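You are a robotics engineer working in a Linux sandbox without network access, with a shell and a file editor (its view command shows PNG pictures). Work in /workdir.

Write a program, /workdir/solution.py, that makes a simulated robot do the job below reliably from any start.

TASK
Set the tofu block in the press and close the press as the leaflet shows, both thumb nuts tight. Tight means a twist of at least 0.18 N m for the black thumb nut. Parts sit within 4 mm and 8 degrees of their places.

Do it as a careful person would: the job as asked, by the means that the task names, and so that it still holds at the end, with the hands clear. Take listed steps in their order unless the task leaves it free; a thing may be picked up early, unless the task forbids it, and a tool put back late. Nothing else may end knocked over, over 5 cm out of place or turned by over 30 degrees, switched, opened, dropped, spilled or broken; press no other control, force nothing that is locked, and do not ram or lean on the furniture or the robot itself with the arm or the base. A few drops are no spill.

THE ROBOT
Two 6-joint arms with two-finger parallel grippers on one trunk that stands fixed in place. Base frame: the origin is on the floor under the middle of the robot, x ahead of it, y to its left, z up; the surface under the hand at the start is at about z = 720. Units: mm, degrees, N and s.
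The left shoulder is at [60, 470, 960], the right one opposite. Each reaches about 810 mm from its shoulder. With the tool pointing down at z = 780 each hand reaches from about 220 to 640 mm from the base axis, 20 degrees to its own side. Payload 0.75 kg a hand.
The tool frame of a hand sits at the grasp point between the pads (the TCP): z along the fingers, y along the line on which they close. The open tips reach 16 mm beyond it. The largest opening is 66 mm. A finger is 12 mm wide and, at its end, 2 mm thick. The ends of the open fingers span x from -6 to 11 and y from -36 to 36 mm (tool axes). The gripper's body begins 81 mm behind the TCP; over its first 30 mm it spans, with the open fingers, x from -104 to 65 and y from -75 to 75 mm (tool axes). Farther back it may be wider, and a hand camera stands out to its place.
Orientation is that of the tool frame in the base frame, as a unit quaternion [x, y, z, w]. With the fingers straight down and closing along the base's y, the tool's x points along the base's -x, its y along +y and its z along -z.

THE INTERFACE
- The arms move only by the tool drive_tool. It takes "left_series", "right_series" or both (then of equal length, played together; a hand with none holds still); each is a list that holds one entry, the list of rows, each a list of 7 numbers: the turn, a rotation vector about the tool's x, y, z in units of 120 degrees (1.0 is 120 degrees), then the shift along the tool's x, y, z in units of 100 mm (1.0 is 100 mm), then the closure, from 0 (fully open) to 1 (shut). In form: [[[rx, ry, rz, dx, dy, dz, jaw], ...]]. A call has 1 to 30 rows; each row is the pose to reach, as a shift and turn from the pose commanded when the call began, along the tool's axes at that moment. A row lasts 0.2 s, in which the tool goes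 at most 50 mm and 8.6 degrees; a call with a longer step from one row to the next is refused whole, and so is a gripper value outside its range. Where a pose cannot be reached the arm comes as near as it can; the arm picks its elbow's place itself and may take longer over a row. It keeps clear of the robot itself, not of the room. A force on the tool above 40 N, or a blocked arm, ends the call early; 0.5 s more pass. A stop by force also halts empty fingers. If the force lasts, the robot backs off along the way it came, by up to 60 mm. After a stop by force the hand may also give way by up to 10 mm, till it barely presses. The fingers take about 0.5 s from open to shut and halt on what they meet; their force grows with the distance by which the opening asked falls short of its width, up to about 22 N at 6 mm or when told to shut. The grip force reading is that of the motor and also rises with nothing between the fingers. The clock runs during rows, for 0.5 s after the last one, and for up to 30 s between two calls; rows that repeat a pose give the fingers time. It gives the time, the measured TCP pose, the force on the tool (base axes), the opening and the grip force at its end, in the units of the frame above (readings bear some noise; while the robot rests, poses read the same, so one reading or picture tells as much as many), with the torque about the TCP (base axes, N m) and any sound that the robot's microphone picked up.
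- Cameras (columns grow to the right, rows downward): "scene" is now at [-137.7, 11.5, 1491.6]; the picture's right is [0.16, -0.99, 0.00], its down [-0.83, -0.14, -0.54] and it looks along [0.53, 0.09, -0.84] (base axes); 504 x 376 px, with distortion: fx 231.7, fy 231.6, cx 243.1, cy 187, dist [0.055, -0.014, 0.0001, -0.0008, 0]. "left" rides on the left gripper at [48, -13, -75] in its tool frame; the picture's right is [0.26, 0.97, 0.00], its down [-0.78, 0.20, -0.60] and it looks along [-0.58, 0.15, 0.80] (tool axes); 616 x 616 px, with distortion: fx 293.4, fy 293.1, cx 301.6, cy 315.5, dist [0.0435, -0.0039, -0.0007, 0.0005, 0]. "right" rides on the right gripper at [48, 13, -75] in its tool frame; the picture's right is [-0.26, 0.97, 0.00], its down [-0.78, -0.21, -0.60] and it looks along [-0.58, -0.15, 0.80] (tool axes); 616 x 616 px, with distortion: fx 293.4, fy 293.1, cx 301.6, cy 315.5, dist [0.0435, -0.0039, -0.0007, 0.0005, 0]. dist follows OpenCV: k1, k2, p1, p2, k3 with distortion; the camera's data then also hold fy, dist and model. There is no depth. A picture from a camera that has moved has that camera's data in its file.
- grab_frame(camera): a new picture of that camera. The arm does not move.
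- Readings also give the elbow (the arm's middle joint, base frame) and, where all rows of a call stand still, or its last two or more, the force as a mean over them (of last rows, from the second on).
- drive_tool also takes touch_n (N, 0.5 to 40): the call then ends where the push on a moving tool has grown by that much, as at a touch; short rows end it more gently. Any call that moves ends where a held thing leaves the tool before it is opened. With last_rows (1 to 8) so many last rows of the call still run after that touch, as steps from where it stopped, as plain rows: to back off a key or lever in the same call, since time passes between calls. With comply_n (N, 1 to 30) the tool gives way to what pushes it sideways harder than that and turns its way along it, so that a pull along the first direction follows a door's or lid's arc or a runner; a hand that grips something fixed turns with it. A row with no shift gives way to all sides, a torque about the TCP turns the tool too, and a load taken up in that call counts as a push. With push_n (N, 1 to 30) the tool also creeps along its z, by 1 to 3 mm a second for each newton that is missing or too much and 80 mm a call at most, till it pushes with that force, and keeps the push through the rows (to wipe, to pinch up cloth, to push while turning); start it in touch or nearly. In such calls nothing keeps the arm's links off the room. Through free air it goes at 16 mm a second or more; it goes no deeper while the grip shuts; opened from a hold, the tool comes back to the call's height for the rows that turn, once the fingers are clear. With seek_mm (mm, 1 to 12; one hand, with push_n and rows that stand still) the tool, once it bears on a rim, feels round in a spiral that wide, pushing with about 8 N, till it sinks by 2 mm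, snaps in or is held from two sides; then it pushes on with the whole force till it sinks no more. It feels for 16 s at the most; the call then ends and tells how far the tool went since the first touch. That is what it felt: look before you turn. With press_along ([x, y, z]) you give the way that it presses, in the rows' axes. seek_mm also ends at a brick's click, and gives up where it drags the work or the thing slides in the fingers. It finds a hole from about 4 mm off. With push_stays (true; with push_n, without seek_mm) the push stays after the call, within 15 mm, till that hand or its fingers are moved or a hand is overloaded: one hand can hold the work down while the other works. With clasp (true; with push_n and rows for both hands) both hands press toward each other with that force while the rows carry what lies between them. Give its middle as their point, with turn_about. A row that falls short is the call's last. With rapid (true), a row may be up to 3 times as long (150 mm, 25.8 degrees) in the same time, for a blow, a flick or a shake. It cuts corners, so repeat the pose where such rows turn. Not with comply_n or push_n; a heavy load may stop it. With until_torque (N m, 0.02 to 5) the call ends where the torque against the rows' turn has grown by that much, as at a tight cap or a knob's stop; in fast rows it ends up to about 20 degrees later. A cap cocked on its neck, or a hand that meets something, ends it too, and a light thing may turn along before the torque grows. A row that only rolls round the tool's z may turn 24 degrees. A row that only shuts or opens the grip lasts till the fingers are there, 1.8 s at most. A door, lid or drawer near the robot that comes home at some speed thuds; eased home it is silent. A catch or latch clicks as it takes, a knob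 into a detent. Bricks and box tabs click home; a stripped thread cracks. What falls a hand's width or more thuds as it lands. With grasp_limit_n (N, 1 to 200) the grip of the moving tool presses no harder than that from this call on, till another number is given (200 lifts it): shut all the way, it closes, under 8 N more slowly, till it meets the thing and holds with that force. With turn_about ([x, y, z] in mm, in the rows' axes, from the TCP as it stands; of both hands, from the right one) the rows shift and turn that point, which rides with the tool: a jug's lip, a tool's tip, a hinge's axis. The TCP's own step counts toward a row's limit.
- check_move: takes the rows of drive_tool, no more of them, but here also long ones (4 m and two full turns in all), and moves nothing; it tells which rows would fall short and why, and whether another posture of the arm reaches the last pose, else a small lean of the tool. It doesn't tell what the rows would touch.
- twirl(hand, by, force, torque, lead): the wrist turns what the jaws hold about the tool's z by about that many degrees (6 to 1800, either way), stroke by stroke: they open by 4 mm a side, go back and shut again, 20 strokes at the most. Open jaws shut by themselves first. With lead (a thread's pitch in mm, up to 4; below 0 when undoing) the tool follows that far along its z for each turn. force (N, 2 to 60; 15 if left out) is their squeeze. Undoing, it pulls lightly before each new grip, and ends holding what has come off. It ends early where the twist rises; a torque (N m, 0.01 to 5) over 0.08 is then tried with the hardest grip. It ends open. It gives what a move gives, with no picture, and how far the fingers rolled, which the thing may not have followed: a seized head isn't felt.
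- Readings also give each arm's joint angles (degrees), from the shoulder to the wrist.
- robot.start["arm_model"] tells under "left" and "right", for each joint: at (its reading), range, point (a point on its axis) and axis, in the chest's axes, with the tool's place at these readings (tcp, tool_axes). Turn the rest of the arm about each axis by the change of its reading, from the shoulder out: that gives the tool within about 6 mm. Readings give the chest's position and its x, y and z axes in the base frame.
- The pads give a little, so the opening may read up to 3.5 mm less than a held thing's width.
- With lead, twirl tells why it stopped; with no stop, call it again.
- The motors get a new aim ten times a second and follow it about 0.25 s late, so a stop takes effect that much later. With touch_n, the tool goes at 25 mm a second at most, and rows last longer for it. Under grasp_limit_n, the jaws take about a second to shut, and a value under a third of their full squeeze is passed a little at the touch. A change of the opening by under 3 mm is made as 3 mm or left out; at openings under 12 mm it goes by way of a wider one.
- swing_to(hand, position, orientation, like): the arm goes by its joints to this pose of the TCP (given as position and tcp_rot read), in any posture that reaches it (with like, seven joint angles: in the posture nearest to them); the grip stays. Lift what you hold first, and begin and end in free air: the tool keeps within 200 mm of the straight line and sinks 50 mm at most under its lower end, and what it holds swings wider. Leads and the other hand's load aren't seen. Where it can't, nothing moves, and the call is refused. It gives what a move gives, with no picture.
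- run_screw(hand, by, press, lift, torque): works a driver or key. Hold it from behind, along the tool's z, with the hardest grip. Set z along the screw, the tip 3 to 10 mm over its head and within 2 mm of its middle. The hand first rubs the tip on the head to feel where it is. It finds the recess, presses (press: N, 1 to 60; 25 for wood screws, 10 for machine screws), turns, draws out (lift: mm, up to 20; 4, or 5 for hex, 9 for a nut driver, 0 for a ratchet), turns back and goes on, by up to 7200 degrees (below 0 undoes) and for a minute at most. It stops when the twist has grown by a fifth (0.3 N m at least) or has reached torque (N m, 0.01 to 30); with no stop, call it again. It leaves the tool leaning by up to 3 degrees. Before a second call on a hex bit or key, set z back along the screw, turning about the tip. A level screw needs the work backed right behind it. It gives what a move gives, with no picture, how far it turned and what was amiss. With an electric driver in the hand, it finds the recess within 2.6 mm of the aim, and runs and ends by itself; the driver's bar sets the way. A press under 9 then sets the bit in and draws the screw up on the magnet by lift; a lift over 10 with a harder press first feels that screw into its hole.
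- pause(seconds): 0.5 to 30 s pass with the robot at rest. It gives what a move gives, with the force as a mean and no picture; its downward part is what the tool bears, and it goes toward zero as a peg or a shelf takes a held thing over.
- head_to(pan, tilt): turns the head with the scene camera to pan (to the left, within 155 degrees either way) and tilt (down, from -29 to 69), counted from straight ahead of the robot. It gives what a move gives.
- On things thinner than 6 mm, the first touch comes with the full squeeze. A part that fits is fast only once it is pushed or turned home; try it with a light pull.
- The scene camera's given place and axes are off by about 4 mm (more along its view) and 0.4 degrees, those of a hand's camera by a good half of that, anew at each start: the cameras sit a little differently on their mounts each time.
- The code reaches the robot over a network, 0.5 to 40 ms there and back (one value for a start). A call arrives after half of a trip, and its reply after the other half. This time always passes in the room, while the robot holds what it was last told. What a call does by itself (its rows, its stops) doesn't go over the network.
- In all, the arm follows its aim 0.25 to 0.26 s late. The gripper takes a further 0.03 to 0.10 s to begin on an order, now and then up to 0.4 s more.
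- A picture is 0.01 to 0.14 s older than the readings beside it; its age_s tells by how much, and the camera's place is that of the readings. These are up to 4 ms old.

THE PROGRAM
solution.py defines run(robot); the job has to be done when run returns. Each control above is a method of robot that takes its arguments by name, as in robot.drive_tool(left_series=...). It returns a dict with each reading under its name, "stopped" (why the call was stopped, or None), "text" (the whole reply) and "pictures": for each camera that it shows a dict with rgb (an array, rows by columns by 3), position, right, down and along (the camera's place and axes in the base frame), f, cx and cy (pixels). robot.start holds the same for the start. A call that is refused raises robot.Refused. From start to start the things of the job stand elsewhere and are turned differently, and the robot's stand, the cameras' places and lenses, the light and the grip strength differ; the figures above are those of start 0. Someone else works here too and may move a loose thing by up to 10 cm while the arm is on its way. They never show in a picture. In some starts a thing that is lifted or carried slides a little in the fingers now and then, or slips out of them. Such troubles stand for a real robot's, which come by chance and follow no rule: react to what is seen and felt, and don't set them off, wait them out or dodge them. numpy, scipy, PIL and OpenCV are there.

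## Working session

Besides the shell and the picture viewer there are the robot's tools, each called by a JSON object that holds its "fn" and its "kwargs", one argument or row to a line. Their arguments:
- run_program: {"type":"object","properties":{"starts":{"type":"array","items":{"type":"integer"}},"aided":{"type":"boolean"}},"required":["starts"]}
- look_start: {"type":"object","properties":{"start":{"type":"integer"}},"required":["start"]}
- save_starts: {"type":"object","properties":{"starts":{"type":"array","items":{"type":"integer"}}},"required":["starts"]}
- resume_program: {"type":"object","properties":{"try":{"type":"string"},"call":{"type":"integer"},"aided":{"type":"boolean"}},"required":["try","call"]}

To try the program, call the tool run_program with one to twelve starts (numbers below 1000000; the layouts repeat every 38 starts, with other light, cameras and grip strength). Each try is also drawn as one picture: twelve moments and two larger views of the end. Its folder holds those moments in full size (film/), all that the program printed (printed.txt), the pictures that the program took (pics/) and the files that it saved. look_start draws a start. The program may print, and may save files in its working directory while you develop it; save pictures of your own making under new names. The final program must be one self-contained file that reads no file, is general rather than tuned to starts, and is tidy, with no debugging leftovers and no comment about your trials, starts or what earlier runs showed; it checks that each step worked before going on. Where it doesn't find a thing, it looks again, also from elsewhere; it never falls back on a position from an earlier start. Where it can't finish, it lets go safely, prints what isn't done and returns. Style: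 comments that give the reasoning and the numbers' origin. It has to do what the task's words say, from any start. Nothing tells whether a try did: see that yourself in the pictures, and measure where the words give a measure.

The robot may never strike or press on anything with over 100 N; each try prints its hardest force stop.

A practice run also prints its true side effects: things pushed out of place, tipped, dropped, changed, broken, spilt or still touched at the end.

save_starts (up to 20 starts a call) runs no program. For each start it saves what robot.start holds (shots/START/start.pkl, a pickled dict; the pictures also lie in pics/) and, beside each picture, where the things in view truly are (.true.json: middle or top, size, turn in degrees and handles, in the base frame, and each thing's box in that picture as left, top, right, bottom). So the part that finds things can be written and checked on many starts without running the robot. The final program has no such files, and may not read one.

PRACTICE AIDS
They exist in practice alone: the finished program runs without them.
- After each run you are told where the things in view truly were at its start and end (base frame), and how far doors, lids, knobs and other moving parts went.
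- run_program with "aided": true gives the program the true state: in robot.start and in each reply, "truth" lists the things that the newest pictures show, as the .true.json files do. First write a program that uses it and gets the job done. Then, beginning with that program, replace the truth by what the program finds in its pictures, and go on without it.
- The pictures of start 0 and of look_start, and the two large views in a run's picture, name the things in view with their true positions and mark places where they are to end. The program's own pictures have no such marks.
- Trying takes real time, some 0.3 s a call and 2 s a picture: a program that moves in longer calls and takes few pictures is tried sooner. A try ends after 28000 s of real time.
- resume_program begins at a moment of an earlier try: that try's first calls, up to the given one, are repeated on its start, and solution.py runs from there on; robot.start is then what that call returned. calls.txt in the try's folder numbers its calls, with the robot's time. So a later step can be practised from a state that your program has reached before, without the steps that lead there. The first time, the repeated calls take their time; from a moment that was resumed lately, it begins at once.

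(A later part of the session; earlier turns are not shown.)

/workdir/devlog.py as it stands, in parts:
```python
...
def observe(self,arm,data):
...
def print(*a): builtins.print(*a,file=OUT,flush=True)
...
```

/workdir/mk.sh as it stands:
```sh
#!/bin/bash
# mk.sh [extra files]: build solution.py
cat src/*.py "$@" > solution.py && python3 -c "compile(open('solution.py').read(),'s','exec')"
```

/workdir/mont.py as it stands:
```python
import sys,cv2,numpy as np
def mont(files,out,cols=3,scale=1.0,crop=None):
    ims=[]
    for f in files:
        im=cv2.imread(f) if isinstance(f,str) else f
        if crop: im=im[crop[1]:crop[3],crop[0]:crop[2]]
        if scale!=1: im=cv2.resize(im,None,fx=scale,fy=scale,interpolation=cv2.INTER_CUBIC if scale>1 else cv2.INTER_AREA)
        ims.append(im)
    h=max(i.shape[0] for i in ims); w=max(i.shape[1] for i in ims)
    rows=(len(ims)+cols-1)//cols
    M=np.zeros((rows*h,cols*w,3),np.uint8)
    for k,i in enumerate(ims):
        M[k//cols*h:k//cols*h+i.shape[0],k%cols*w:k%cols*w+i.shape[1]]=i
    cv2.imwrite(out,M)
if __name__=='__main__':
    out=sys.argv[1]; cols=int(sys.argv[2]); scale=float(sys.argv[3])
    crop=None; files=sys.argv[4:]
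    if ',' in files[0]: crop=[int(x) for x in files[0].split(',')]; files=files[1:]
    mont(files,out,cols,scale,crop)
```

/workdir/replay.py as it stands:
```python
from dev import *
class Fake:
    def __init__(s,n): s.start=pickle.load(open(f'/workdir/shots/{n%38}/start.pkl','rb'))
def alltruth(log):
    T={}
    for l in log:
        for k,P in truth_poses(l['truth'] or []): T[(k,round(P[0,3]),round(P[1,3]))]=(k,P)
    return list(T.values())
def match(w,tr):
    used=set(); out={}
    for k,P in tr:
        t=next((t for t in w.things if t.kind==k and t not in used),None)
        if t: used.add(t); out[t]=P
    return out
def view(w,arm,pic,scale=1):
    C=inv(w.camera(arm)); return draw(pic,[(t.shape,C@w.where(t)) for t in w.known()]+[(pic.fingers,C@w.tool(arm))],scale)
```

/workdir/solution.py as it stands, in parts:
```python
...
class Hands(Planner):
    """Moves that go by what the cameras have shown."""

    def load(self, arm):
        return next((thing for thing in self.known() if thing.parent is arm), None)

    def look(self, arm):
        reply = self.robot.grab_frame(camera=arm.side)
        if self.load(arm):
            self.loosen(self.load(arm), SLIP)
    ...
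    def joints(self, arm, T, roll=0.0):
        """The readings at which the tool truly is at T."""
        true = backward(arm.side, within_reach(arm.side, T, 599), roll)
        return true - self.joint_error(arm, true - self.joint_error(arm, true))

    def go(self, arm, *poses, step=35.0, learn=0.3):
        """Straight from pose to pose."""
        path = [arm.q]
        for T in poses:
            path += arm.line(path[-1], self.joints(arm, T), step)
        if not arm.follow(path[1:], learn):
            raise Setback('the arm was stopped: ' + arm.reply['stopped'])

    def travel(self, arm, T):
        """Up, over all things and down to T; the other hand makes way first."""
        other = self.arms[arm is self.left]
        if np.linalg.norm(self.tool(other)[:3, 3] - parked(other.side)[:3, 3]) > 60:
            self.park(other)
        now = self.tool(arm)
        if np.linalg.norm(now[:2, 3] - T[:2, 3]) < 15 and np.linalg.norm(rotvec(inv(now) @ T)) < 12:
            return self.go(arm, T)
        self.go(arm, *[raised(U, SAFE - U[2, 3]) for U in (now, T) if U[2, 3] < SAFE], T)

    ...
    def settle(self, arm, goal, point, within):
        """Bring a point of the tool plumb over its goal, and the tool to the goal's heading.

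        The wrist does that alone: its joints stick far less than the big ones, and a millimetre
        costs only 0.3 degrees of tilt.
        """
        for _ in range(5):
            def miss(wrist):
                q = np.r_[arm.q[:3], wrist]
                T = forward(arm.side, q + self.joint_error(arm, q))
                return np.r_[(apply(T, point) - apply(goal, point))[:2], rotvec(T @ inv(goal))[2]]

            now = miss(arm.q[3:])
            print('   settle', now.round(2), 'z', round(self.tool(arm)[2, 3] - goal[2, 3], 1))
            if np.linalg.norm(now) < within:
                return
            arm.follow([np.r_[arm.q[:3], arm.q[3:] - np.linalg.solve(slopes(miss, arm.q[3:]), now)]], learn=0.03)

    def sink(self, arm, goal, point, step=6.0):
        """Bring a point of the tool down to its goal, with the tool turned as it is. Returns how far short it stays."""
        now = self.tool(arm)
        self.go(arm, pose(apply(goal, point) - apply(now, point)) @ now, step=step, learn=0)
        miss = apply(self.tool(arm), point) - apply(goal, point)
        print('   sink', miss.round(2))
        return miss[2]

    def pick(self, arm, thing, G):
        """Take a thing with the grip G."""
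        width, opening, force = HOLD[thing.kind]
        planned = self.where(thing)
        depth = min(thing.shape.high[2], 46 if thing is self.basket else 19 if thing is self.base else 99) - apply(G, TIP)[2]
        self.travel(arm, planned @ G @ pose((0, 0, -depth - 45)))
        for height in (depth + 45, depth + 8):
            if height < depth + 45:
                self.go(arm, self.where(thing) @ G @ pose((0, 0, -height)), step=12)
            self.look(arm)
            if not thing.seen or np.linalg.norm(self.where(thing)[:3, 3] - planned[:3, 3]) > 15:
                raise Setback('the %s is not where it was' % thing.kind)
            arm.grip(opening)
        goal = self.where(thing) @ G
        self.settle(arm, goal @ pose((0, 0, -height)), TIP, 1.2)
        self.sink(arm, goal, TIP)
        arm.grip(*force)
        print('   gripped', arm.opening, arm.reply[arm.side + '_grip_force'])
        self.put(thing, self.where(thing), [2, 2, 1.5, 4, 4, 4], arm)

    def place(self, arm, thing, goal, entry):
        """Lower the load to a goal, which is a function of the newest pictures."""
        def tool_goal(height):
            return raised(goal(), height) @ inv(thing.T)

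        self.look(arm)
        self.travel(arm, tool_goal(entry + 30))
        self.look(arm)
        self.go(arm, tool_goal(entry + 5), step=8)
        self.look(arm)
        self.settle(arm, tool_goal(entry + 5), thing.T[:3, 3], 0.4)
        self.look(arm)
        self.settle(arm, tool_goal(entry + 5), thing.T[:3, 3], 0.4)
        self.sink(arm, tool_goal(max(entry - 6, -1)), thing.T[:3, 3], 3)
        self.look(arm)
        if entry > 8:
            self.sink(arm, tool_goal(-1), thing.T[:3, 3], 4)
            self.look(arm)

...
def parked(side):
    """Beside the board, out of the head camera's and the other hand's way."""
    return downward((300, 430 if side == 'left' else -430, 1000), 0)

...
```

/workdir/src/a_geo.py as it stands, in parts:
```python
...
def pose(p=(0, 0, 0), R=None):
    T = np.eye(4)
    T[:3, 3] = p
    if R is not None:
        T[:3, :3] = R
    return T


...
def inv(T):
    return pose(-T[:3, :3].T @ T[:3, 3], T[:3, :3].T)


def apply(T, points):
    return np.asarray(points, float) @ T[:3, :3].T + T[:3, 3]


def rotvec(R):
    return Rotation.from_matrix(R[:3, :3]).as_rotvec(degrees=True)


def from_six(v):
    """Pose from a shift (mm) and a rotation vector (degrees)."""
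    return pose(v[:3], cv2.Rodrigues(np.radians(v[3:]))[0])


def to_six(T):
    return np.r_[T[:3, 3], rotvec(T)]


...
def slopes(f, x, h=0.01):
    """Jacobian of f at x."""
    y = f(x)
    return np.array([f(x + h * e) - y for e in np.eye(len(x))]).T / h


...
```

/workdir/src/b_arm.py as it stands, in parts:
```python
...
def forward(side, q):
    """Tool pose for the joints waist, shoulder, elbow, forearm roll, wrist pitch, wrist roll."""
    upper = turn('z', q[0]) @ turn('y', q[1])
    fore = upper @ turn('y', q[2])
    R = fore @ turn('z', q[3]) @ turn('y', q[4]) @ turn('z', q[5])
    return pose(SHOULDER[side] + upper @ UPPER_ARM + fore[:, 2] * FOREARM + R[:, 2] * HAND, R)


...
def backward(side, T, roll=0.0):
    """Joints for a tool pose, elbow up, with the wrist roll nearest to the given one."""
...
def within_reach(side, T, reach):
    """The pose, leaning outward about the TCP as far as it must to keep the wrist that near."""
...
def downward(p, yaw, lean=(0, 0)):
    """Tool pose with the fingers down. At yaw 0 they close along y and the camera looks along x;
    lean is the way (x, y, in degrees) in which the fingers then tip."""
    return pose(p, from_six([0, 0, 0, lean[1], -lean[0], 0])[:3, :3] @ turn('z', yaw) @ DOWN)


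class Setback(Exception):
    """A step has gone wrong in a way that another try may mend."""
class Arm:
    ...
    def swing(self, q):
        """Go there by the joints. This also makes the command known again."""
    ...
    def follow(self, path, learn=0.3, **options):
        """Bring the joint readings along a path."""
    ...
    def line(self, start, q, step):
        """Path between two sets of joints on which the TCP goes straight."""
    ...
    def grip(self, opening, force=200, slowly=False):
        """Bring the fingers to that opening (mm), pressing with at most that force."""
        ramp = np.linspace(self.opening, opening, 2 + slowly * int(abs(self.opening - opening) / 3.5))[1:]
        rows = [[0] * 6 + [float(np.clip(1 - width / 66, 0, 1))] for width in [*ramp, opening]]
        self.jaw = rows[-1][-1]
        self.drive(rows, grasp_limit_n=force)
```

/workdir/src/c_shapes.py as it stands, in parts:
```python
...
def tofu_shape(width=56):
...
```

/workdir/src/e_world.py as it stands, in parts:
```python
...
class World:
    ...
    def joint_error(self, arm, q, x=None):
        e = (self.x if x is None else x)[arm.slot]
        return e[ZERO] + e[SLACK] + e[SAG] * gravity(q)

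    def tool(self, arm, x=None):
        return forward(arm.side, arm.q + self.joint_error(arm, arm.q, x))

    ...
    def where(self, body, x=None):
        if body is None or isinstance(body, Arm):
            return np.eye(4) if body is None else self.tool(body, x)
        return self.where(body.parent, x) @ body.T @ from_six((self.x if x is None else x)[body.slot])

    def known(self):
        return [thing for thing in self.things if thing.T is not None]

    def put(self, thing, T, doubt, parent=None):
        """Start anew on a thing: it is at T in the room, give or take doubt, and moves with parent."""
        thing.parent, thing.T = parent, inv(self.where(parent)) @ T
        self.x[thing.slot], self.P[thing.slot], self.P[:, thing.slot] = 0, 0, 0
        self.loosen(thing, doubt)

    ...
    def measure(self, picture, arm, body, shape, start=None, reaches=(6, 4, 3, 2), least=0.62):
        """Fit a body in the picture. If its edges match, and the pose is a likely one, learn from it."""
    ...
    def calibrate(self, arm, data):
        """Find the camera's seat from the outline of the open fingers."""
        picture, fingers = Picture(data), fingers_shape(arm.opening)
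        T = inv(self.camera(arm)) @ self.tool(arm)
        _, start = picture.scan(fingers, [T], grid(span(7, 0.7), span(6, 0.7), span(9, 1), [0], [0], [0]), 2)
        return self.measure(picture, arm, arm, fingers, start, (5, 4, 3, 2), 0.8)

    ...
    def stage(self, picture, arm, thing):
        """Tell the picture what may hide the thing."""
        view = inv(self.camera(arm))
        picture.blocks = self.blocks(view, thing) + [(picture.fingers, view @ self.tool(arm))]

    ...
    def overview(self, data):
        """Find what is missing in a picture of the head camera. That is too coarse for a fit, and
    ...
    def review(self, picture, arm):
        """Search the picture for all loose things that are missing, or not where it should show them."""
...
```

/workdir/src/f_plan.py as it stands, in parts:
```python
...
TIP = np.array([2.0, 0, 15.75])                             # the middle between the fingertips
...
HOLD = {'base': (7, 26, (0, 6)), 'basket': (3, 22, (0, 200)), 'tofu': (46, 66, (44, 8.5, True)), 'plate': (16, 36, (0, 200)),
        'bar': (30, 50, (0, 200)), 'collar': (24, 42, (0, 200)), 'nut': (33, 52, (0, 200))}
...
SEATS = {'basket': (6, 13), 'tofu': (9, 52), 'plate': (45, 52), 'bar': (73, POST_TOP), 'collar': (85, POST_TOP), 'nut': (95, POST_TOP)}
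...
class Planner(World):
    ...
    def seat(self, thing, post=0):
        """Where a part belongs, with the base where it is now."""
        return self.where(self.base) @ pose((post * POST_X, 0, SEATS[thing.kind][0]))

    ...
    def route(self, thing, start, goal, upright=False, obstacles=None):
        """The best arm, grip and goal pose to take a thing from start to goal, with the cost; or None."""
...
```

```bash
cd /workdir && cat exp3.py exp4.py devlog.py && cat show.py t13.py
```

```text
def run(robot):
    w=Hands(robot)
    for a in w.arms: a.swing(backward(a.side,parked(a.side)))
    robot.head_to(pan=0,tilt=55)
    r=robot.grab_frame(camera='scene'); print(list(r)); w.overview(r['pictures']['scene'])
    for a in w.arms:
        m=1 if a.side=='left' else -1
        for k,(p,yaw) in enumerate((((400,330,1000),-90),((400,130,1000),-90),((380,80,960),-20),((330,300,980),0))):
            w.travel(a,downward((p[0],m*p[1],p[2]),m*yaw))
            if k==0: print(list(a.reply),list(a.reply['pictures'])); print('cal',w.calibrate(a,robot.grab_frame(camera=a.side)['pictures'][a.side]))
            w.look(a)
    for t,post in ((w.basket,0),(w.tofu,0),(w.plate,0),(w.bar,0)):
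        rt=w.route(t,w.where(t),w.seat(t,post))
        print(t.kind,rt and (rt[0],rt[1].side,to_six(rt[2])))
        if not rt: break
        _,a,G,end=rt; w.G=G
        w.pick(a,t,G); rel=inv(w.where(w.base))@end
        w.go(a,raised(w.tool(a),30),step=10)
        w.place(a,t,lambda:w.where(w.base)@rel,SEATS[t.kind][1]-SEATS[t.kind][0])
        w.release(a,t,w.base)
        print('   placed',to_six(inv(rel)@t.T))
    for a in w.arms: w.park(a)

def run(robot):
    w=Hands(robot)
    for a in w.arms: a.swing(backward(a.side,parked(a.side)))
    robot.head_to(pan=0,tilt=55)
    w.overview(robot.grab_frame(camera='scene')['pictures']['scene'])
    a=w.left
    for k,(p,yaw) in enumerate((((400,330,1000),-90),((330,300,980),0))):
        w.travel(a,downward(p,yaw))
        if k==0: w.calibrate(a,robot.grab_frame(camera=a.side)['pictures'][a.side])
        w.look(a)
    t=w.tofu; T=w.where(t)
    last=min(((313,44),(238,43),(274,42),(327,41)),key=lambda p:abs(p[0]-T[1,3]))[1]
    for c in (47,45.5,last):
        HOLD['tofu']=(56,66,(c,200)); print('COMMAND',c); T=w.where(t)
        _,a,G,end=w.route(t,T,T); w.G=G
        w.pick(a,t,G); U=raised(w.tool(a),30)
        try:
            w.go(a,U,step=6); print(a.opening,a.reply['left_grip_force'])
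            w.go(a,raised(U,100),pose((60,0,100))@U,U); w.look(a); print(a.opening,a.reply['left_grip_force'])
            w.go(a,raised(U,-27),step=6)
        except Setback: a.aim=a.q.copy()
        a.grip(66); w.put(t,*w.resting(t,w.where(t))); w.go(a,raised(U,60)); w.look(a)
    w.park(a)

# ---- dev logging
import pickle, time, os
np.set_printoptions(precision=2, suppress=True, linewidth=200)
NAMES = {'tofu press base': 'base', 'press basket': 'basket', 'tofu block': 'tofu', 'pressing plate': 'plate', 'cross bar': 'bar', 'white collar': 'collar', 'black thumb nut': 'nut','grey prep board':'board'}
class Spy:
    def __init__(s, robot):
        s.r=robot; s.start=robot.start; s.Refused=robot.Refused; s.n=0; s.last=None; s.t=0
    def __getattr__(s,name):
        f=getattr(s.r,name)
        def call(**kw):
            s.n+=1; rep=f(**kw); s.last=rep; s.t=rep.get('time_s',s.t)
            if rep.get('stopped'): print('   [%d] %s STOPPED: %s'%(s.n,name,rep['stopped']))
            if 'sound' in rep['text'].lower() or 'hear' in rep['text'].lower(): print('   [%d] sound'%s.n,[l for l in rep['text'].split('\n') if 'sound' in l.lower() or 'hear' in l.lower()])
            return rep
        return call
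LOG=[]
_observe=World.observe
def observe(self,arm,data):
    state=dict(x=self.x.copy(),P=self.P.copy(),looked=[a.looked_from for a in self.arms],things=[(t.T,None if t.parent is None else t.parent.side if isinstance(t.parent,Arm) else self.things.index(t.parent),t.sure) for t in self.things],q=[a.q for a in self.arms],seat=[a.seat for a in self.arms])
    pic=_observe(self,arm,data)
    truth=self.robot.last.get('truth')
    C=inv(self.camera(arm))
    LOG.append(dict(side=arm.side,pic=data,truth=truth,q=arm.q.copy(),opening=arm.opening,state=state,call=self.robot.n,
        poses=[(t.kind,C@self.where(t)) for t in self.known()],tool=C@self.tool(arm)))
    s='  pic%d [%d] %s z%.0f '%(len(LOG)-1,self.robot.n,arm.side[0],self.tool(arm)[2,3])+' '.join('%s%.2f%s'%(t.kind[:4],t.last[0],'' if t.seen else '!') for t in self.known() if getattr(t,'last',None))
    held=[t for t in self.known() if t.parent is arm]
    if held:
        t=held[0]; E=inv(self.where(self.base))@self.where(t); s+=' | held %s rel %s'%(to_six(inv(getattr(self,'G',np.eye(4))@np.eye(4))@inv(t.T)).round(1),np.r_[E[:3,3],wrap(yaw_of(E),180),tilt_of(E)].round(1))
        if truth:
            tp=[(NAMES[u['name']],flat(*u['centre'][:2],u['foot_top_z'][0],u['yaw'])) for u in truth if u['name'] in NAMES]
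            B=[P for k,P in tp if k=='base']; H=[P for k,P in tp if k==t.kind]
            if B: self.trueB=B[0]
            if H and hasattr(self,'trueB'):
                B=self.trueB
                if abs(wrap(yaw_of(B)-yaw_of(self.where(self.base))))>90: B=B@flat(0,0,0,180)
                F=min((inv(B)@P for P in H),key=lambda F:np.linalg.norm(F[:3,3]-E[:3,3])); s+=' true %s'%np.r_[F[:3,3],wrap(yaw_of(F),180)].round(1)
    print(s)
    return pic
World.observe=observe
import builtins
OUT=open('out.txt','w')
def print(*a): builtins.print(*a,file=OUT,flush=True)
_run=run
def run(robot):
    t0=time.time(); spy=Spy(robot)
    try: _run(spy)
    finally:
        for l in LOG: l['pic']=dict(l['pic'],rgb=cv2.imencode('.png',l['pic']['rgb'])[1])
        pickle.dump(LOG,open('log.pkl','wb')); builtins.print('calls',spy.n,'pics',len(LOG),'sim %.0f real %.0f'%(spy.t,time.time()-t0))
"""show.py RUN cols scale idx [overlay=1] [crop]"""
from dev import *
log=pickle.load(open(glob.glob('runs/'+sys.argv[1]+'*/log.pkl')[0],'rb'))
shapes={k:v[0]() for k,v in KINDS.items()}
ims=[]; sc=float(sys.argv[3]); ov=int(sys.argv[5]) if len(sys.argv)>5 else 1
for i in eval(sys.argv[4]):
    l=log[i]; d=dict(l['pic'],rgb=cv2.imdecode(l['pic']['rgb'],1)); pic=Picture(d)
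    im=cv2.resize(np.clip(pic.image[:, :, ::-1],0,255).astype(np.uint8), None, fx=sc, fy=sc, interpolation=cv2.INTER_CUBIC if sc>1 else cv2.INTER_AREA)
    items=[(shapes[k],T) for k,T in l['poses'] if k!='board']+[(fingers_shape(l['opening']),l['tool'])]
    for k,(sh,T) in enumerate((items+[(shapes[k],T) for k,T in l['poses'] if k=='board'])*ov):
        pic.blocks=items[:k]+items[k+1:]
        own,uv,nr,pol=pic.samples(sh,T,5/sc**.5)
        for p,q in zip((uv+.5)*sc-.5,pol): cv2.circle(im,tuple(np.round(p*16).astype(int)),10,(0,0,255) if q else (255,0,0),-1,cv2.LINE_AA,4)
    im=cv2.rotate(im,cv2.ROTATE_180)
    if len(sys.argv)>6: x0,y0,x1,y1=[int(sc*int(a)) for a in sys.argv[6].split(',')]; im=im[y0:y1,x0:x1].copy()
    cv2.putText(im,str(i),(5,25),0,0.9,(0,255,255),2); ims.append(im)
mont(ims,'v/a.png',int(sys.argv[2]),1)
from replay import *
import json
def world(n):
    w=Planner(Fake(n)); tr=[]
    for f in glob.glob(f'shots/{n}/pics/*.true.json'):
        t=json.load(open(f)); tr.append(dict(truth=t if isinstance(t,list) else t['things']))
    for t,P in match(w,alltruth(tr)).items(): w.put(t,P,[1]*6); t.sure=True
    for t in w.things:
        if t.T is None: w.put(t,flat(575,-417,720,0),[1]*6)
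    w.put(w.board,flat(*w.board.T[:2,3],720,-90),[1]*6)
    return w
def d(t,r): return '%s%s%.0f'%(t.kind[:4],r.arm.side[0].upper(),r.cost)+('/%.0f'%(180-tilt_of(r.grip)) if tilt_of(r.grip)<179 else '')
def go(n):
    w=world(n); t0=time.time(); s=f'{n} '
    if not w.workable(w.where(w.base),REACH-2):
        p=w.work_place()
        if not p: return s+'NO WORKPLACE'
        r,blocking,swept=p
        for t in blocking:
            q=w.stopover(t,None,swept)
            if not q: return s+' CANNOT CLEAR '+t.kind
            s+='clear:%s>%s '%(d(t,q),q.end[:2,3].round()); w.put(t,q.end,[1]*6)
        s+='%s>%s '%(d(w.base,r),r.end[:2,3].round()); w.put(w.base,r.end,[1]*6)
    seq=[(t,0) for t in (w.basket,w.tofu,w.plate,w.bar)]
    k=np.sign(w.where(w.base)[1,0])
    for pair in (w.collars,w.nuts): seq+=list(zip(sorted(pair,key=lambda t:t.T[1,3]),(-k,k)))
    for t,post in seq:
        goal=w.seat(t,post); r=w.route(t,w.where(t),goal,t.kind=='nut')
        if not r:
            q=w.stopover(t,goal)
            if not q: s+=' FAIL:'+t.kind+' '; w.put(t,goal,[1]*6); continue
            s+='via:%s>%s '%(d(t,q),q.end[:2,3].round()); w.put(t,q.end,[1]*6); r=w.route(t,w.where(t),goal,t.kind=='nut')
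        s+=d(t,r)+' '; w.put(t,r.end,[1]*6,w.base)
    return s+'%.0fs'%(time.time()-t0)
if __name__=='__main__':
    from multiprocessing import Pool
    for r in Pool(2).map(go,eval(sys.argv[1]),1): print(r)
```

View /workdir/start0/pics/000_scene.png

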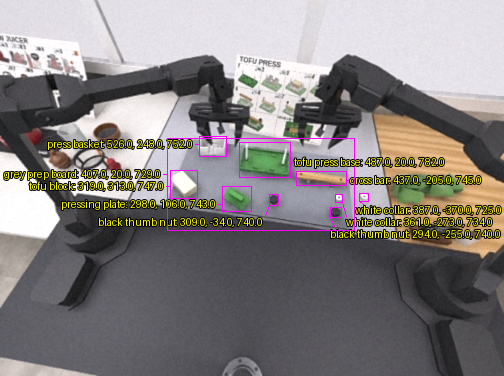

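```bash
cd /workdir && cat lay.py replay.py dev.py | head -120; export OMP_NUM_THREADS=1 OPENBLAS_NUM_THREADS=1; cat runs/013*/out.txt 2>/dev/null | head -60; ls runs
```

```text
import json,numpy as np
for s in range(38):
    T={}
    for c in ('scene','left','right'):
        for t in json.load(open(f'shots/{s}/pics/000_{c}.true.json'))['things']:
            T[(t['name'],tuple(t['centre']))]=t
    o=[]
    for nm,k in (('tofu press base','B'),('press basket','k'),('tofu block','t'),('pressing plate','p'),('white collar','c'),('black thumb nut','n')):
        for (n,c),t in T.items():
            if n==nm: o.append('%s(%d,%d%s)'%(k,c[0],c[1],',%d'%t['yaw'] if k in 'ktp' else '')+('_' if t['foot_top_z'][0]<728 else ''))
    print(s,' '.join(o))
from dev import *
class Fake:
    def __init__(s,n): s.start=pickle.load(open(f'/workdir/shots/{n%38}/start.pkl','rb'))
def alltruth(log):
    T={}
    for l in log:
        for k,P in truth_poses(l['truth'] or []): T[(k,round(P[0,3]),round(P[1,3]))]=(k,P)
    return list(T.values())
def match(w,tr):
    used=set(); out={}
    for k,P in tr:
        t=next((t for t in w.things if t.kind==k and t not in used),None)
        if t: used.add(t); out[t]=P
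    return out
def view(w,arm,pic,scale=1):
    C=inv(w.camera(arm)); return draw(pic,[(t.shape,C@w.where(t)) for t in w.known()]+[(pic.fingers,C@w.tool(arm))],scale)
import pickle,glob,time,sys
for f in sorted(glob.glob('/workdir/src/*.py')):
    exec(compile(open(f).read(),f,'exec'))
np.set_printoptions(precision=2, suppress=True, linewidth=200)
from mont import mont
NAMES = {'tofu press base': 'base', 'press basket': 'basket', 'tofu block': 'tofu', 'pressing plate': 'plate', 'cross bar': 'bar', 'white collar': 'collar', 'black thumb nut': 'nut','grey prep board':'board'}
def truth_poses(truth):
    return [(NAMES[t['name']], flat(*t['centre'][:2], t['foot_top_z'][0], t['yaw'])) for t in truth if t['name'] in NAMES]
def draw(pic, items, scale=1, gap=3):
    im = cv2.resize(np.clip(pic.image[:, :, ::-1],0,255).astype(np.uint8), None, fx=scale, fy=scale, interpolation=cv2.INTER_CUBIC)
    for k, (sh, T) in enumerate(items):
        pic.blocks=items[:k]+items[k+1:]
        own, uv, nr, pol = pic.samples(sh, T, gap)
        for p, q in zip((uv + .5) * scale - .5, pol): cv2.circle(im, tuple(np.round(p * 16).astype(int)), 12, (0, 0, 255) if q else (255, 0, 0), -1, cv2.LINE_AA, 4)
    return im
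002_start1
004_start0
005_start0
006_start0
007_start1
007_start2
008_start1
009_start2
009_start4
010_start0
010_start11
010_start13
010_start3
010_start30
010_start36
011_start0
011_start11
011_start13
011_start15
011_start3
011_start30
011_start33
011_start36
011_start6
011_start9
012_start13
013_start0
013_start13
014_start0
014_start1
014_start2
014_start6
015_start0
015_start1
015_start2
015_start6
016_start0
016_start1
016_start2
016_start6
```

```bash
cd /workdir && export OMP_NUM_THREADS=1 OPENBLAS_NUM_THREADS=1; time python3 t13.py "range(38)"
```

```text
0 baseL36/18>[439.  28.] baskL6/6 tofuL25 platL5 barR19/18 collR22 collR57/30 nutR0 nutL0 7s
1 clear:platR13/12>[ 335. -160.] baseL36/18>[399.  68.] baskL3 tofuL22 platR27/18 barR21/18 collR14 collL62/18 nutR1 via:nutR0>[275. -52.] nutL0 8s
2 clear:collR0>[ 263. -100.] baseL36/18>[439.  28.] baskL6/6 tofuL25 platL5 barR19/18 collR22 collL31/12 nutR0 via:nutR0>[299. -40.] nutL0 8s
3 clear:platL18/12>[519. 200.] clear:collL0>[363. 176.] baseL51/19>[435.  28.] baskL10/6 tofuL24 platL4 barR18/12 collR22 collL19 nutR0  FAIL:nut 5s
4 clear:platL0>[419. 346.] clear:collL0>[311. 178.] baseL36/18>[415.  54.] baskL22/18 tofuL22 platL2 barR20/18 collR23 collL19 via:nutR19/18>[ 347. -122.] nutR1 via:nutR17/12>[299. -38.] nutL0 5s
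5 clear:collL0>[387. 176.] baseL51/19>[435.  28.] baskL6/6 tofuL24 platL26/12 barR18/12 collR22 collL28 nutR0  FAIL:nut 5s
6 baseL36/18>[439.  28.] baskL6/6 tofuL25 platL5 barR19/18 collR24/6 collL19 nutR0 via:nutR0>[323. -28.] nutL0 7s
7 clear:collR0>[ 359. -136.] baseL36/18>[439.  28.] baskL10/6 tofuL25 platL5 barR19/18 collR22 collL43/24 nutR0 via:nutR0>[275. -52.] nutL0 7s
8 clear:platR10/6>[ 435. -256.] clear:tofuL0>[423. 224.] baseL51/19>[435.  28.] baskL7 tofuL24 platR22/12 barR18/12 collR22 collL31/12 via:nutR12/12>[ 459. -280.] nutR0 via:nutL29/24>[375. 188.] nutL0 4s
9 clear:platL0>[459. 200.] baseL51/19>[435.  28.] baskL6/6 tofuL24 platL12/6 barR18/12 collR22 collR53/30 via:nutR6/6>[ 459. -280.] nutR0  FAIL:nut 4s
10 clear:platR19/18>[ 385. -256.] baseL36/18>[417. 100.] baskL3 tofuL22 platR41/30 barR36/30 collR27/12 collL51/24 via:nutR3>[325. -28.] nutL3 via:nutL15/12>[325. -52.] nutL3 7s
11 clear:nutR3>[ 361. -136.] clear:nutL0>[337. 296.] baseL36/18>[433.  28.] baskL6/6 tofuL23 platL9 barR17/12 collR22 collL31/12 nutR0 nutL0 6s
12 clear:platL0>[419. 200.] baseL36/18>[439.  28.] baskL6/6 tofuL25 platL11/6 barR19/18 collR22 collL19 nutR0 via:nutR0>[275. -52.] nutL0 7s
13 baskL3 tofuL22 platL2 barL29/24 collR36/18 via:collR22>[261. -48.] collL22 via:nutR0>[297.   0.] nutL0 via:nutR0>[309. -24.] nutL0 6s
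14 clear:nutL0>[491. 332.] baseL36/18>[439.  28.] baskL6/6 tofuL25 platL5 barR19/18 collR22 collL32/18 nutR0 nutL0 7s
15 baskL3 tofuL22 platL3 barL29/24 collR37/18 collL22 nutL0 nutL0 1s
16 clear:platL0>[507. 212.] clear:collL12/12>[579. 272.] baseL51/19>[427.  20.] baskL6/6 tofuL37 platL5 barR24/12 collR22 collL22 nutR0  FAIL:nut 5s
17 baseL36/18>[439.  28.] baskL6/6 tofuL25 platL5 barR19/18 collR22 collL19 nutR0 via:nutR3>[323. -28.] nutL0 7s
18 clear:collL0>[407. 214.] baseL36/18>[415.  54.] baskL3 tofuL22 platL2 barR20/18 collR23 collL31/12 nutR1 via:nutR5>[299. -38.] nutL0 6s
19 clear:platL0>[431. 346.] baseL36/18>[415.  54.] baskL6/6 tofuL22 platL2 barR20/18 collR23 collL19 nutR4 nutL0 4s
20 clear:collR0>[ 359. -110.] baseL36/18>[415.  54.] baskL3 tofuL22 platL2 barR20/18 collR23 collL19 nutR1 nutL0 5s
21 clear:platL0>[299. 188.] baseL36/18>[439.  28.] baskL6/6 tofuL25 platL5 barR19/18 collR22 collR54/30 nutR0 via:nutR0>[275. -52.] nutL0 9s
22 clear:platR23/18>[ 361. -196.] baseL36/18>[433.  28.] baskL7 tofuL23 platR22/12 barR17/12 collR22 collL26 nutR0 nutL0 8s
23 clear:platR41/8>[ 299. -208.] clear:collR2>[ 287. -124.] baseL36/18>[439.  28.] baskL6/6 tofuL25 platR23/12 barR19/18 collR22 collL19 nutR0 nutL0 10s
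24 clear:platL0>[553. 188.] baseL36/18>[433.  28.] baskL6/6 tofuL23 platL4 barR19/12 collR22 collR56/30 nutR0 nutL2 6s
25 clear:platL35/30>[ 335. -160.] clear:nutR3>[ 527. -208.] baseL36/18>[439.  28.] baskL7 tofuL25 platR23/12 barR19/18 collR22 collL32/18 nutR0 nutL5 9s
26  CANNOT CLEAR plate
27 clear:platR1>[ 435. -256.] baseL51/19>[435.  28.] baskL16/12 tofuL24 platR22/12 barR18/12 collR26 collL28/6 nutR0  FAIL:nut 6s
28 clear:platL0>[433. 200.] clear:collR0>[ 409. -136.] baseL36/18>[433.  28.] baskL6/6 tofuL23 platL11/6 barR17/12 collR22 collR53/30 nutR0 via:nutR0>[325. -28.] nutL0 8s
29 clear:platL0>[515. 296.] baseL36/18>[439.  28.] baskL6/6 tofuL25 platL5 barR19/18 collR22 collR54/30 nutR0 nutL0 9s
30 clear:platR34/30>[ 435. -244.] clear:nutR0>[ 375. -148.] baseL51/19>[435.  28.] baskL7 tofuL24 platR22/12 barR18/12 collR22 collR56/30 nutR0  FAIL:nut 6s
31  CANNOT CLEAR plate
32 clear:platL0>[311. 188.] baseL36/18>[439.  28.] baskL6/6 tofuL25 platL5 barR19/18 collR22 collR55/30 nutR0 nutL0 8s
33 baseL36/18>[439.  28.] baskL6/6 tofuL25 platL5 barR19/18 collR22 collR57/30 nutR0 nutL0 8s
34 clear:platL0>[567. 200.] baseL51/19>[411.  60.] baskL3 tofuL22 platL2 barR21/18 collR24 via:collR43>[ 363. -112.] collL43/30 nutR2  FAIL:nut 11s
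35 clear:baskL0>[479. 236.] clear:collL0>[347. 164.] baseL36/18>[439.  28.] baskL6/6 tofuL25 platL5 barR19/18 collR22 collL19 nutR0 via:nutR0>[299. -40.] nutL0 10s
36 clear:platL7/6>[507. 246.] clear:collL0>[411. 282.] baseR48/19>[435.  26.] baskL8 tofuL37 platL5 barR17/12 collL38/24 collL19 nutR0  FAIL:nut 6s
37 baseL36/18>[413.  54.] baskL12/6 tofuL22 platL2 barR20/18 collR23 collL31/12 via:nutR21/6>[ 477. -134.] nutR1 nutL0 6s
real	2m5.173s
user	4m5.294s
sys	0m1.326s
```

```bash
cd /workdir && cat > src/g_move.py <<'EOF'


# ---------------------------------------------------------------- moving hands and things

SAFE = 900.0                                                # height of the TCP at which a load clears the posts

# How far a load may shift and turn about the fingertips (tool axes): as the fingers shut on it,
# from one picture to the next, and when it slides. The flat pads leave it free in their plane only.
SEIZED, CARRIED, SLID = [1.5, 2, 1.5, 1.5, 3, 4], [0.5, 0.1, 0.5, 0.15, 1, 0.15], [5, 0.5, 5, 1, 10, 1]


def raised(T, height):
    return pose((0, 0, height)) @ T


def parked(side):
    """Beside the board, out of the head camera's and the other hand's way."""
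    return downward((300, 430 if side == 'left' else -430, 1000), 0)


class Hands(Planner):
    """Moves that go by what the cameras have shown."""

    def load(self, arm):
        return next((thing for thing in self.known() if thing.parent is arm), None)

    def slide(self, load, doubt):
        about = inv(load.T) @ pose(TIP)
        rate = slopes(lambda v: to_six(about @ from_six(v) @ inv(about)), np.zeros(6)) * doubt
        self.P[load.slot, load.slot] += rate @ rate.T

    def look(self, arm):
        data, load = self.robot.grab_frame(camera=arm.side)['pictures'][arm.side], self.load(arm)
        self.tofu.shape = tofu_shape(min(56, arm.opening + 1) if load is self.tofu else 56)     # it squashes
        if load:
            self.slide(load, CARRIED)
        picture = self.observe(arm, data)
        if load and not load.seen:
            self.slide(load, SLID)
            self.stage(picture, arm, load)
            load.seen = self.measure(picture, arm, load, load.shape)
        self.review(picture, arm)

    def joints(self, arm, T, roll=0.0):
        """The readings at which the tool truly is at T."""
        true = backward(arm.side, within_reach(arm.side, T, 599), roll)
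        return true - self.joint_error(arm, true - self.joint_error(arm, true))

    def go(self, arm, *poses, step=35.0, learn=0.3):
        """Straight from pose to pose."""
        path = [arm.q]
        for T in poses:
            path += arm.line(path[-1], self.joints(arm, T), step)
        arm.follow(path[1:], learn)

    def travel(self, arm, T):
        """Up, over all things and down to T; the other hand makes way first."""
        other = self.arms[arm is self.left]
        if np.linalg.norm(self.tool(other)[:3, 3] - parked(other.side)[:3, 3]) > 60:
            self.park(other)
        now = self.tool(arm)
        if np.linalg.norm(now[:2, 3] - T[:2, 3]) < 15 and np.linalg.norm(rotvec(inv(now) @ T)) < 12:
            return self.go(arm, T)
        self.go(arm, *[raised(U, SAFE - U[2, 3]) for U in (now, T) if U[2, 3] < SAFE], T)

    def park(self, arm):
        now = self.tool(arm)
        self.go(arm, raised(now, max(0, SAFE + 30 - now[2, 3])), parked(arm.side), step=42)

    def settle(self, arm, goal, point, within):
        """Bring a point of the tool plumb over its goal, and the tool to the goal's heading.
        Returns whether it was there already.

        The wrist does that alone: its joints stick far less than the big ones, and a millimetre
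        costs only 0.3 degrees of tilt.
        """
        def miss(wrist):
            q = np.r_[arm.q[:3], wrist]
            T = forward(arm.side, q + self.joint_error(arm, q))
            return np.r_[(apply(T, point) - apply(goal, point))[:2], rotvec(T @ inv(goal))[2]]

        for tries in range(4):
            now = miss(arm.q[3:])
            print('   settle', now.round(2), 'z', round(self.tool(arm)[2, 3] - goal[2, 3], 1))
            if np.linalg.norm(now) < within:
                break
            arm.follow([np.r_[arm.q[:3], arm.q[3:] - np.linalg.solve(slopes(miss, arm.q[3:]), now)]], learn=0.03)
        return tries == 0

    def sink(self, arm, goal, point, step=6.0):
        """Bring a point of the tool down to its goal, with the tool turned as it is. Returns how far short it stays."""
        now = self.tool(arm)
        self.go(arm, pose(apply(goal, point) - apply(now, point)) @ now, step=step, learn=0)
        miss = apply(self.tool(arm), point) - apply(goal, point)
        print('   sink', miss.round(2), arm.reply[arm.side + '_force'])
        return miss[2]

    def pick(self, arm, thing, G):
        """Take a thing with the grip G."""
        width, opening, force = HOLD[thing.kind]
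        planned = self.where(thing)
        depth = min(thing.shape.high[2], 19 if thing is self.base else 99) - apply(G, TIP)[2]
        self.travel(arm, planned @ G @ pose((0, 0, -depth - 70)))
        for height in (depth + 70, depth + 8):
            if height < depth + 70:
                self.go(arm, self.where(thing) @ G @ pose((0, 0, -height)), step=12)
            self.look(arm)
            if not thing.seen or np.linalg.norm(self.where(thing)[:3, 3] - planned[:3, 3]) > 15:
                raise Setback('the %s is not where it was' % thing.kind)
            arm.grip(opening)
        goal = self.where(thing) @ G
        self.settle(arm, goal @ pose((0, 0, -height)), TIP, 1.2)
        self.sink(arm, goal, TIP)
        arm.grip(*force)
        print('   gripped', arm.opening, arm.reply[arm.side + '_grip_force'])
        self.put(thing, self.where(thing), [0.1] * 6, arm)
        self.slide(thing, SEIZED)

    def place(self, arm, thing, goal, entry):
        """Lower the load to a goal, which is a function of the newest pictures."""
        def tool_goal(height):
            return raised(goal(), height) @ inv(thing.T)

        self.look(arm)
        self.travel(arm, tool_goal(entry + 30))
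        self.look(arm)
        for attempt in range(4):
            self.go(arm, tool_goal(entry + 7), step=8)
            for _ in range(2):
                self.look(arm)
                if self.settle(arm, tool_goal(entry + 7), thing.T[:3, 3], 0.7):
                    break
            short = self.sink(arm, tool_goal(max(entry - 7, -1)), thing.T[:3, 3], 3)
            self.look(arm)
            if short < 3.5:
                break
        if entry > 8:
            self.sink(arm, tool_goal(-1), thing.T[:3, 3], 4)
            self.look(arm)

    def release(self, arm, thing, parent):
        self.put(thing, self.where(thing), [1, 1, 1.5, 1.5, 1.5, 1.5], parent)
        arm.grip(HOLD[thing.kind][1])
        self.go(arm, self.tool(arm) @ pose((0, 0, -60)), step=15)
        arm.grip(66)
        self.look(arm)
EOF
cat >> devlog.py <<'EOF'

def checkpoint(w,name):
    st=dict(x=w.x,P=w.P,n=w.robot.n,arms=[{k:v for k,v in a.__dict__.items() if k not in('robot','reply')} for a in w.arms],
        things=[({k:v for k,v in t.__dict__.items() if k not in('shape','parent')},None if t.parent is None else (w.arms+w.things).index(t.parent)) for t in w.things],
        extra={k:v for k,v in w.__dict__.items() if k not in('x','P','robot','arms','things','left','right','base','board','bar','plate','tofu','basket','nuts','collars') and isinstance(v,(int,float,np.ndarray,str,tuple))})
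    pickle.dump(st,open('ck_%s.pkl'%name,'wb')); print('== checkpoint',name,'call',w.robot.n,'t',w.robot.t)
def restore(cls,robot,path):
    class F: start=pickle.load(open('/workdir/shots/0/start.pkl','rb'))
    w=cls(F); st=pickle.load(open(path,'rb')); w.robot=robot; robot.n=st['n']; w.x,w.P=st['x'],st['P']; w.__dict__.update(st['extra'])
    for a,d in zip(w.arms,st['arms']): a.__dict__.update(d); a.robot=robot
    for t,(d,p) in zip(w.things,st['things']): t.__dict__.update(d); t.parent=None if p is None else (w.arms+w.things)[p]
    return w
EOF
cat > exp5.py <<'EOF'

def run(robot):
    w=Hands(robot)
    for a in w.arms: a.swing(backward(a.side,parked(a.side)))
    robot.head_to(pan=0,tilt=55)
    w.overview(robot.grab_frame(camera='scene')['pictures']['scene'])
    for a in w.arms:
        m=1 if a.side=='left' else -1
        for k,(p,yaw) in enumerate((((400,330,1000),-90),((400,130,1000),-90),((380,80,960),-20),((470,230,970),0),((330,300,980),0))):
            w.travel(a,downward((p[0],m*p[1],p[2]),m*yaw))
            if k==0: print('cal',w.calibrate(a,robot.grab_frame(camera=a.side)['pictures'][a.side]))
            w.look(a)
    k=np.sign(w.where(w.base)[1,0])
    seq=[(t,0) for t in (w.basket,w.tofu,w.plate,w.bar)]+list(zip(sorted([c for c in w.collars if c.T is not None],key=lambda t:t.T[1,3]),(-k,k)))
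    for n,(t,post) in enumerate(seq):
        checkpoint(w,str(n))
        rt=w.route(t,w.where(t),w.seat(t,post))
        print(t.kind,rt and (rt[0],rt[1].side,to_six(rt[2])))
        if not rt: continue
        _,a,G,end=rt; w.G=G
        w.pick(a,t,G); rel=inv(w.where(w.base))@end
        w.go(a,raised(w.tool(a),30),step=10)
        w.place(a,t,lambda:w.where(w.base)@rel,SEATS[t.kind][1]-SEATS[t.kind][0])
        w.release(a,t,w.base)
        print('   placed',to_six(inv(rel)@t.T))
    checkpoint(w,'end')
    for a in w.arms: w.park(a)
EOF
./mk.sh exp5.py devlog.py
```

```text
(no output)
```

{"fn": "run_program", "kwargs": {
  "starts": [13,15],
  "aided": true
}}

```text
start 13: the program crashed; ended at 95 s after 67 calls; force stops 0; side effects: none; picture: runs/017_start13/film.png
truly, at the start (base frame, mm): press basket middle [476.0, 349.0, 752.0], turned -61.0 degrees; tofu block middle [300.0, 356.0, 747.0], turned -132.0 degrees; pressing plate middle [279.0, 170.0, 743.0], turned 81.0 degrees; cross bar middle [387.0, -105.0, 745.0], turned -90.0 degrees; white collar middle [335.0, -120.0, 734.0], turned 60.0 degrees; white collar middle [273.0, -180.0, 734.0], turned 148.0 degrees; black thumb nut middle [335.0, -59.0, 740.0], turned 128.0 degrees; black thumb nut middle [474.0, -96.0, 740.0], turned 26.0 degrees; tofu press base middle [437.0, 120.0, 782.0], turned -90.0 degrees; grey prep board middle [357.0, 120.0, 729.0], turned -90.0 degrees; tofu press leaflet middle [693.0, 127.0, 853.0], turned -83.0 degrees; red pusher middle [292.0, 690.0, 763.0], turned -90.0 degrees
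truly, at the end (base frame, mm): press basket middle [437.0, 120.0, 760.0], turned -90.0 degrees; tofu block middle [344.0, 281.0, 747.0], turned -177.0 degrees; pressing plate middle [279.0, 170.0, 743.0], turned 81.0 degrees; cross bar middle [387.0, -105.0, 745.0], turned -90.0 degrees; white collar middle [335.0, -120.0, 734.0], turned 59.0 degrees; white collar middle [273.0, -180.0, 734.0], turned 148.0 degrees; black thumb nut middle [335.0, -59.0, 740.0], turned 128.0 degrees; black thumb nut middle [474.0, -96.0, 740.0], turned 26.0 degrees; grey prep board middle [357.0, 120.0, 729.0], turned -90.0 degrees; tofu press base middle [437.0, 120.0, 782.0], turned -90.0 degrees; black sign middle [218.0, -465.0, 762.0], turned -90.0 degrees; sign foot middle [217.0, -465.0, 731.0], turned -90.0 degrees; toothpick cup middle [217.0, -570.0, 755.0], turned 90.0 degrees; green napkin middle [421.0, -505.0, 738.0], its own corners [[493.0, -627.0, 721.0], [466.0, -537.0, 721.0], [360.0, -457.0, 722.0], [491.0, -521.0, 721.0]], 21% lying open; tofu press leaflet middle [693.0, 127.0, 853.0], turned -83.0 degrees
calls 67 pics 21 sim 95 real 170
Traceback (most recent call last):
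  File "solution.py", line 1330, in run
    try: _run(spy)
         ~~~~^^^^^
  File "solution.py", line 1279, in run
    w.place(a,t,lambda:w.where(w.base)@rel,SEATS[t.kind][1]-SEATS[t.kind][0])
    ~~~~~~~^^^^^^^^^^^^^^^^^^^^^^^^^^^^^^^^^^^^^^^^^^^^^^^^^^^^^^^^^^^^^^^^^^
  File "solution.py", line 1235, in place
    self.travel(arm, tool_goal(entry + 30))
    ~~~~~~~~~~~^^^^^^^^^^^^^^^^^^^^^^^^^^^^
  File "solution.py", line 1174, in travel
    self.go(arm, *[raised(U, SAFE - U[2, 3]) for U in (now, T) if U[2, 3] < SAFE], T)
    ~~~~~~~^^^^^^^^^^^^^^^^^^^^^^^^^^^^^^^^^^^^^^^^^^^^^^^^^^^^^^^^^^^^^^^^^^^^^^^^^^
  File "solution.py", line 1164, in go
    arm.follow(path[1:], learn)
    ~~~~~~~~~~^^^^^^^^^^^^^^^^^
  File "solution.py", line 210, in follow
    self.send(aims + [aim], **options)
    ~~~~~~~~~^^^^^^^^^^^^^^^^^^^^^^^^^
  File "solution.py", line 197, in send
    self.drive(rows, **options)
    ~~~~~~~~~~^^^^^^^^^^^^^^^^^
  File "solution.py", line 183, in drive
    raise Setback('the %s arm was stopped: %s' % (self.side, self.reply['stopped']))
<run_path>.Setback: the left arm was stopped: stopped in row 13 (left hand): the held thing left the tool; the commanded pose is now the measured one

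start 15: the program crashed; ended at 147 s after 108 calls; force stops 0; side effects: none; picture: runs/017_start15/film.png
truly, at the start (base frame, mm): press basket middle [387.0, 330.0, 752.0], turned -90.0 degrees; tofu block middle [281.0, 257.0, 747.0], turned -178.0 degrees; pressing plate middle [485.0, 320.0, 743.0], turned 61.0 degrees; cross bar middle [387.0, -105.0, 745.0], turned -90.0 degrees; white collar middle [279.0, -225.0, 731.0], turned 22.0 degrees; white collar middle [265.0, 176.0, 734.0], turned -55.0 degrees; black thumb nut middle [281.0, 53.0, 740.0], turned -70.0 degrees; black thumb nut middle [301.0, -7.0, 740.0], turned 121.0 degrees; grey prep board middle [357.0, 120.0, 729.0], turned -90.0 degrees; tofu press base middle [437.0, 120.0, 782.0], turned -90.0 degrees
truly, at the end (base frame, mm): press basket middle [436.0, 120.0, 760.0], turned -90.0 degrees; tofu block middle [281.0, 257.0, 747.0], turned -178.0 degrees; pressing plate middle [437.0, 121.0, 755.0], turned 90.0 degrees; cross bar middle [437.0, 120.0, 789.0], turned -90.0 degrees; white collar middle [279.0, -225.0, 731.0], turned 22.0 degrees; white collar middle [265.0, 176.0, 734.0], turned -55.0 degrees; black thumb nut middle [281.0, 53.0, 740.0], turned -70.0 degrees; black thumb nut middle [301.0, -7.0, 740.0], turned 121.0 degrees; black sign middle [218.0, -465.0, 762.0], turned -90.0 degrees; sign foot middle [217.0, -465.0, 731.0], turned -90.0 degrees; green napkin middle [421.0, -505.0, 738.0], its own corners [[493.0, -627.0, 721.0], [466.0, -537.0, 721.0], [360.0, -457.0, 722.0], [491.0, -521.0, 721.0]], 21% lying open; toothpick cup middle [217.0, -570.0, 755.0], turned 90.0 degrees; red pusher middle [292.0, 690.0, 763.0], turned -90.0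 degrees; grey prep board middle [357.0, 120.0, 729.0], turned -90.0 degrees; tofu press base middle [437.0, 120.0, 782.0], turned -90.0 degrees; black wiper cage middle [312.0, 800.0, 750.0], turned -90.0 degrees
calls 108 pics 35 sim 147 real 264
Traceback (most recent call last):
  File "solution.py", line 1330, in run
    try: _run(spy)
         ~~~~^^^^^
  File "solution.py", line 1277, in run
    w.pick(a,t,G); rel=inv(w.where(w.base))@end
    ~~~~~~^^^^^^^
  File "solution.py", line 1219, in pick
    raise Setback('the %s is not where it was' % thing.kind)
<run_path>.Setback: the collar is not where it was
```

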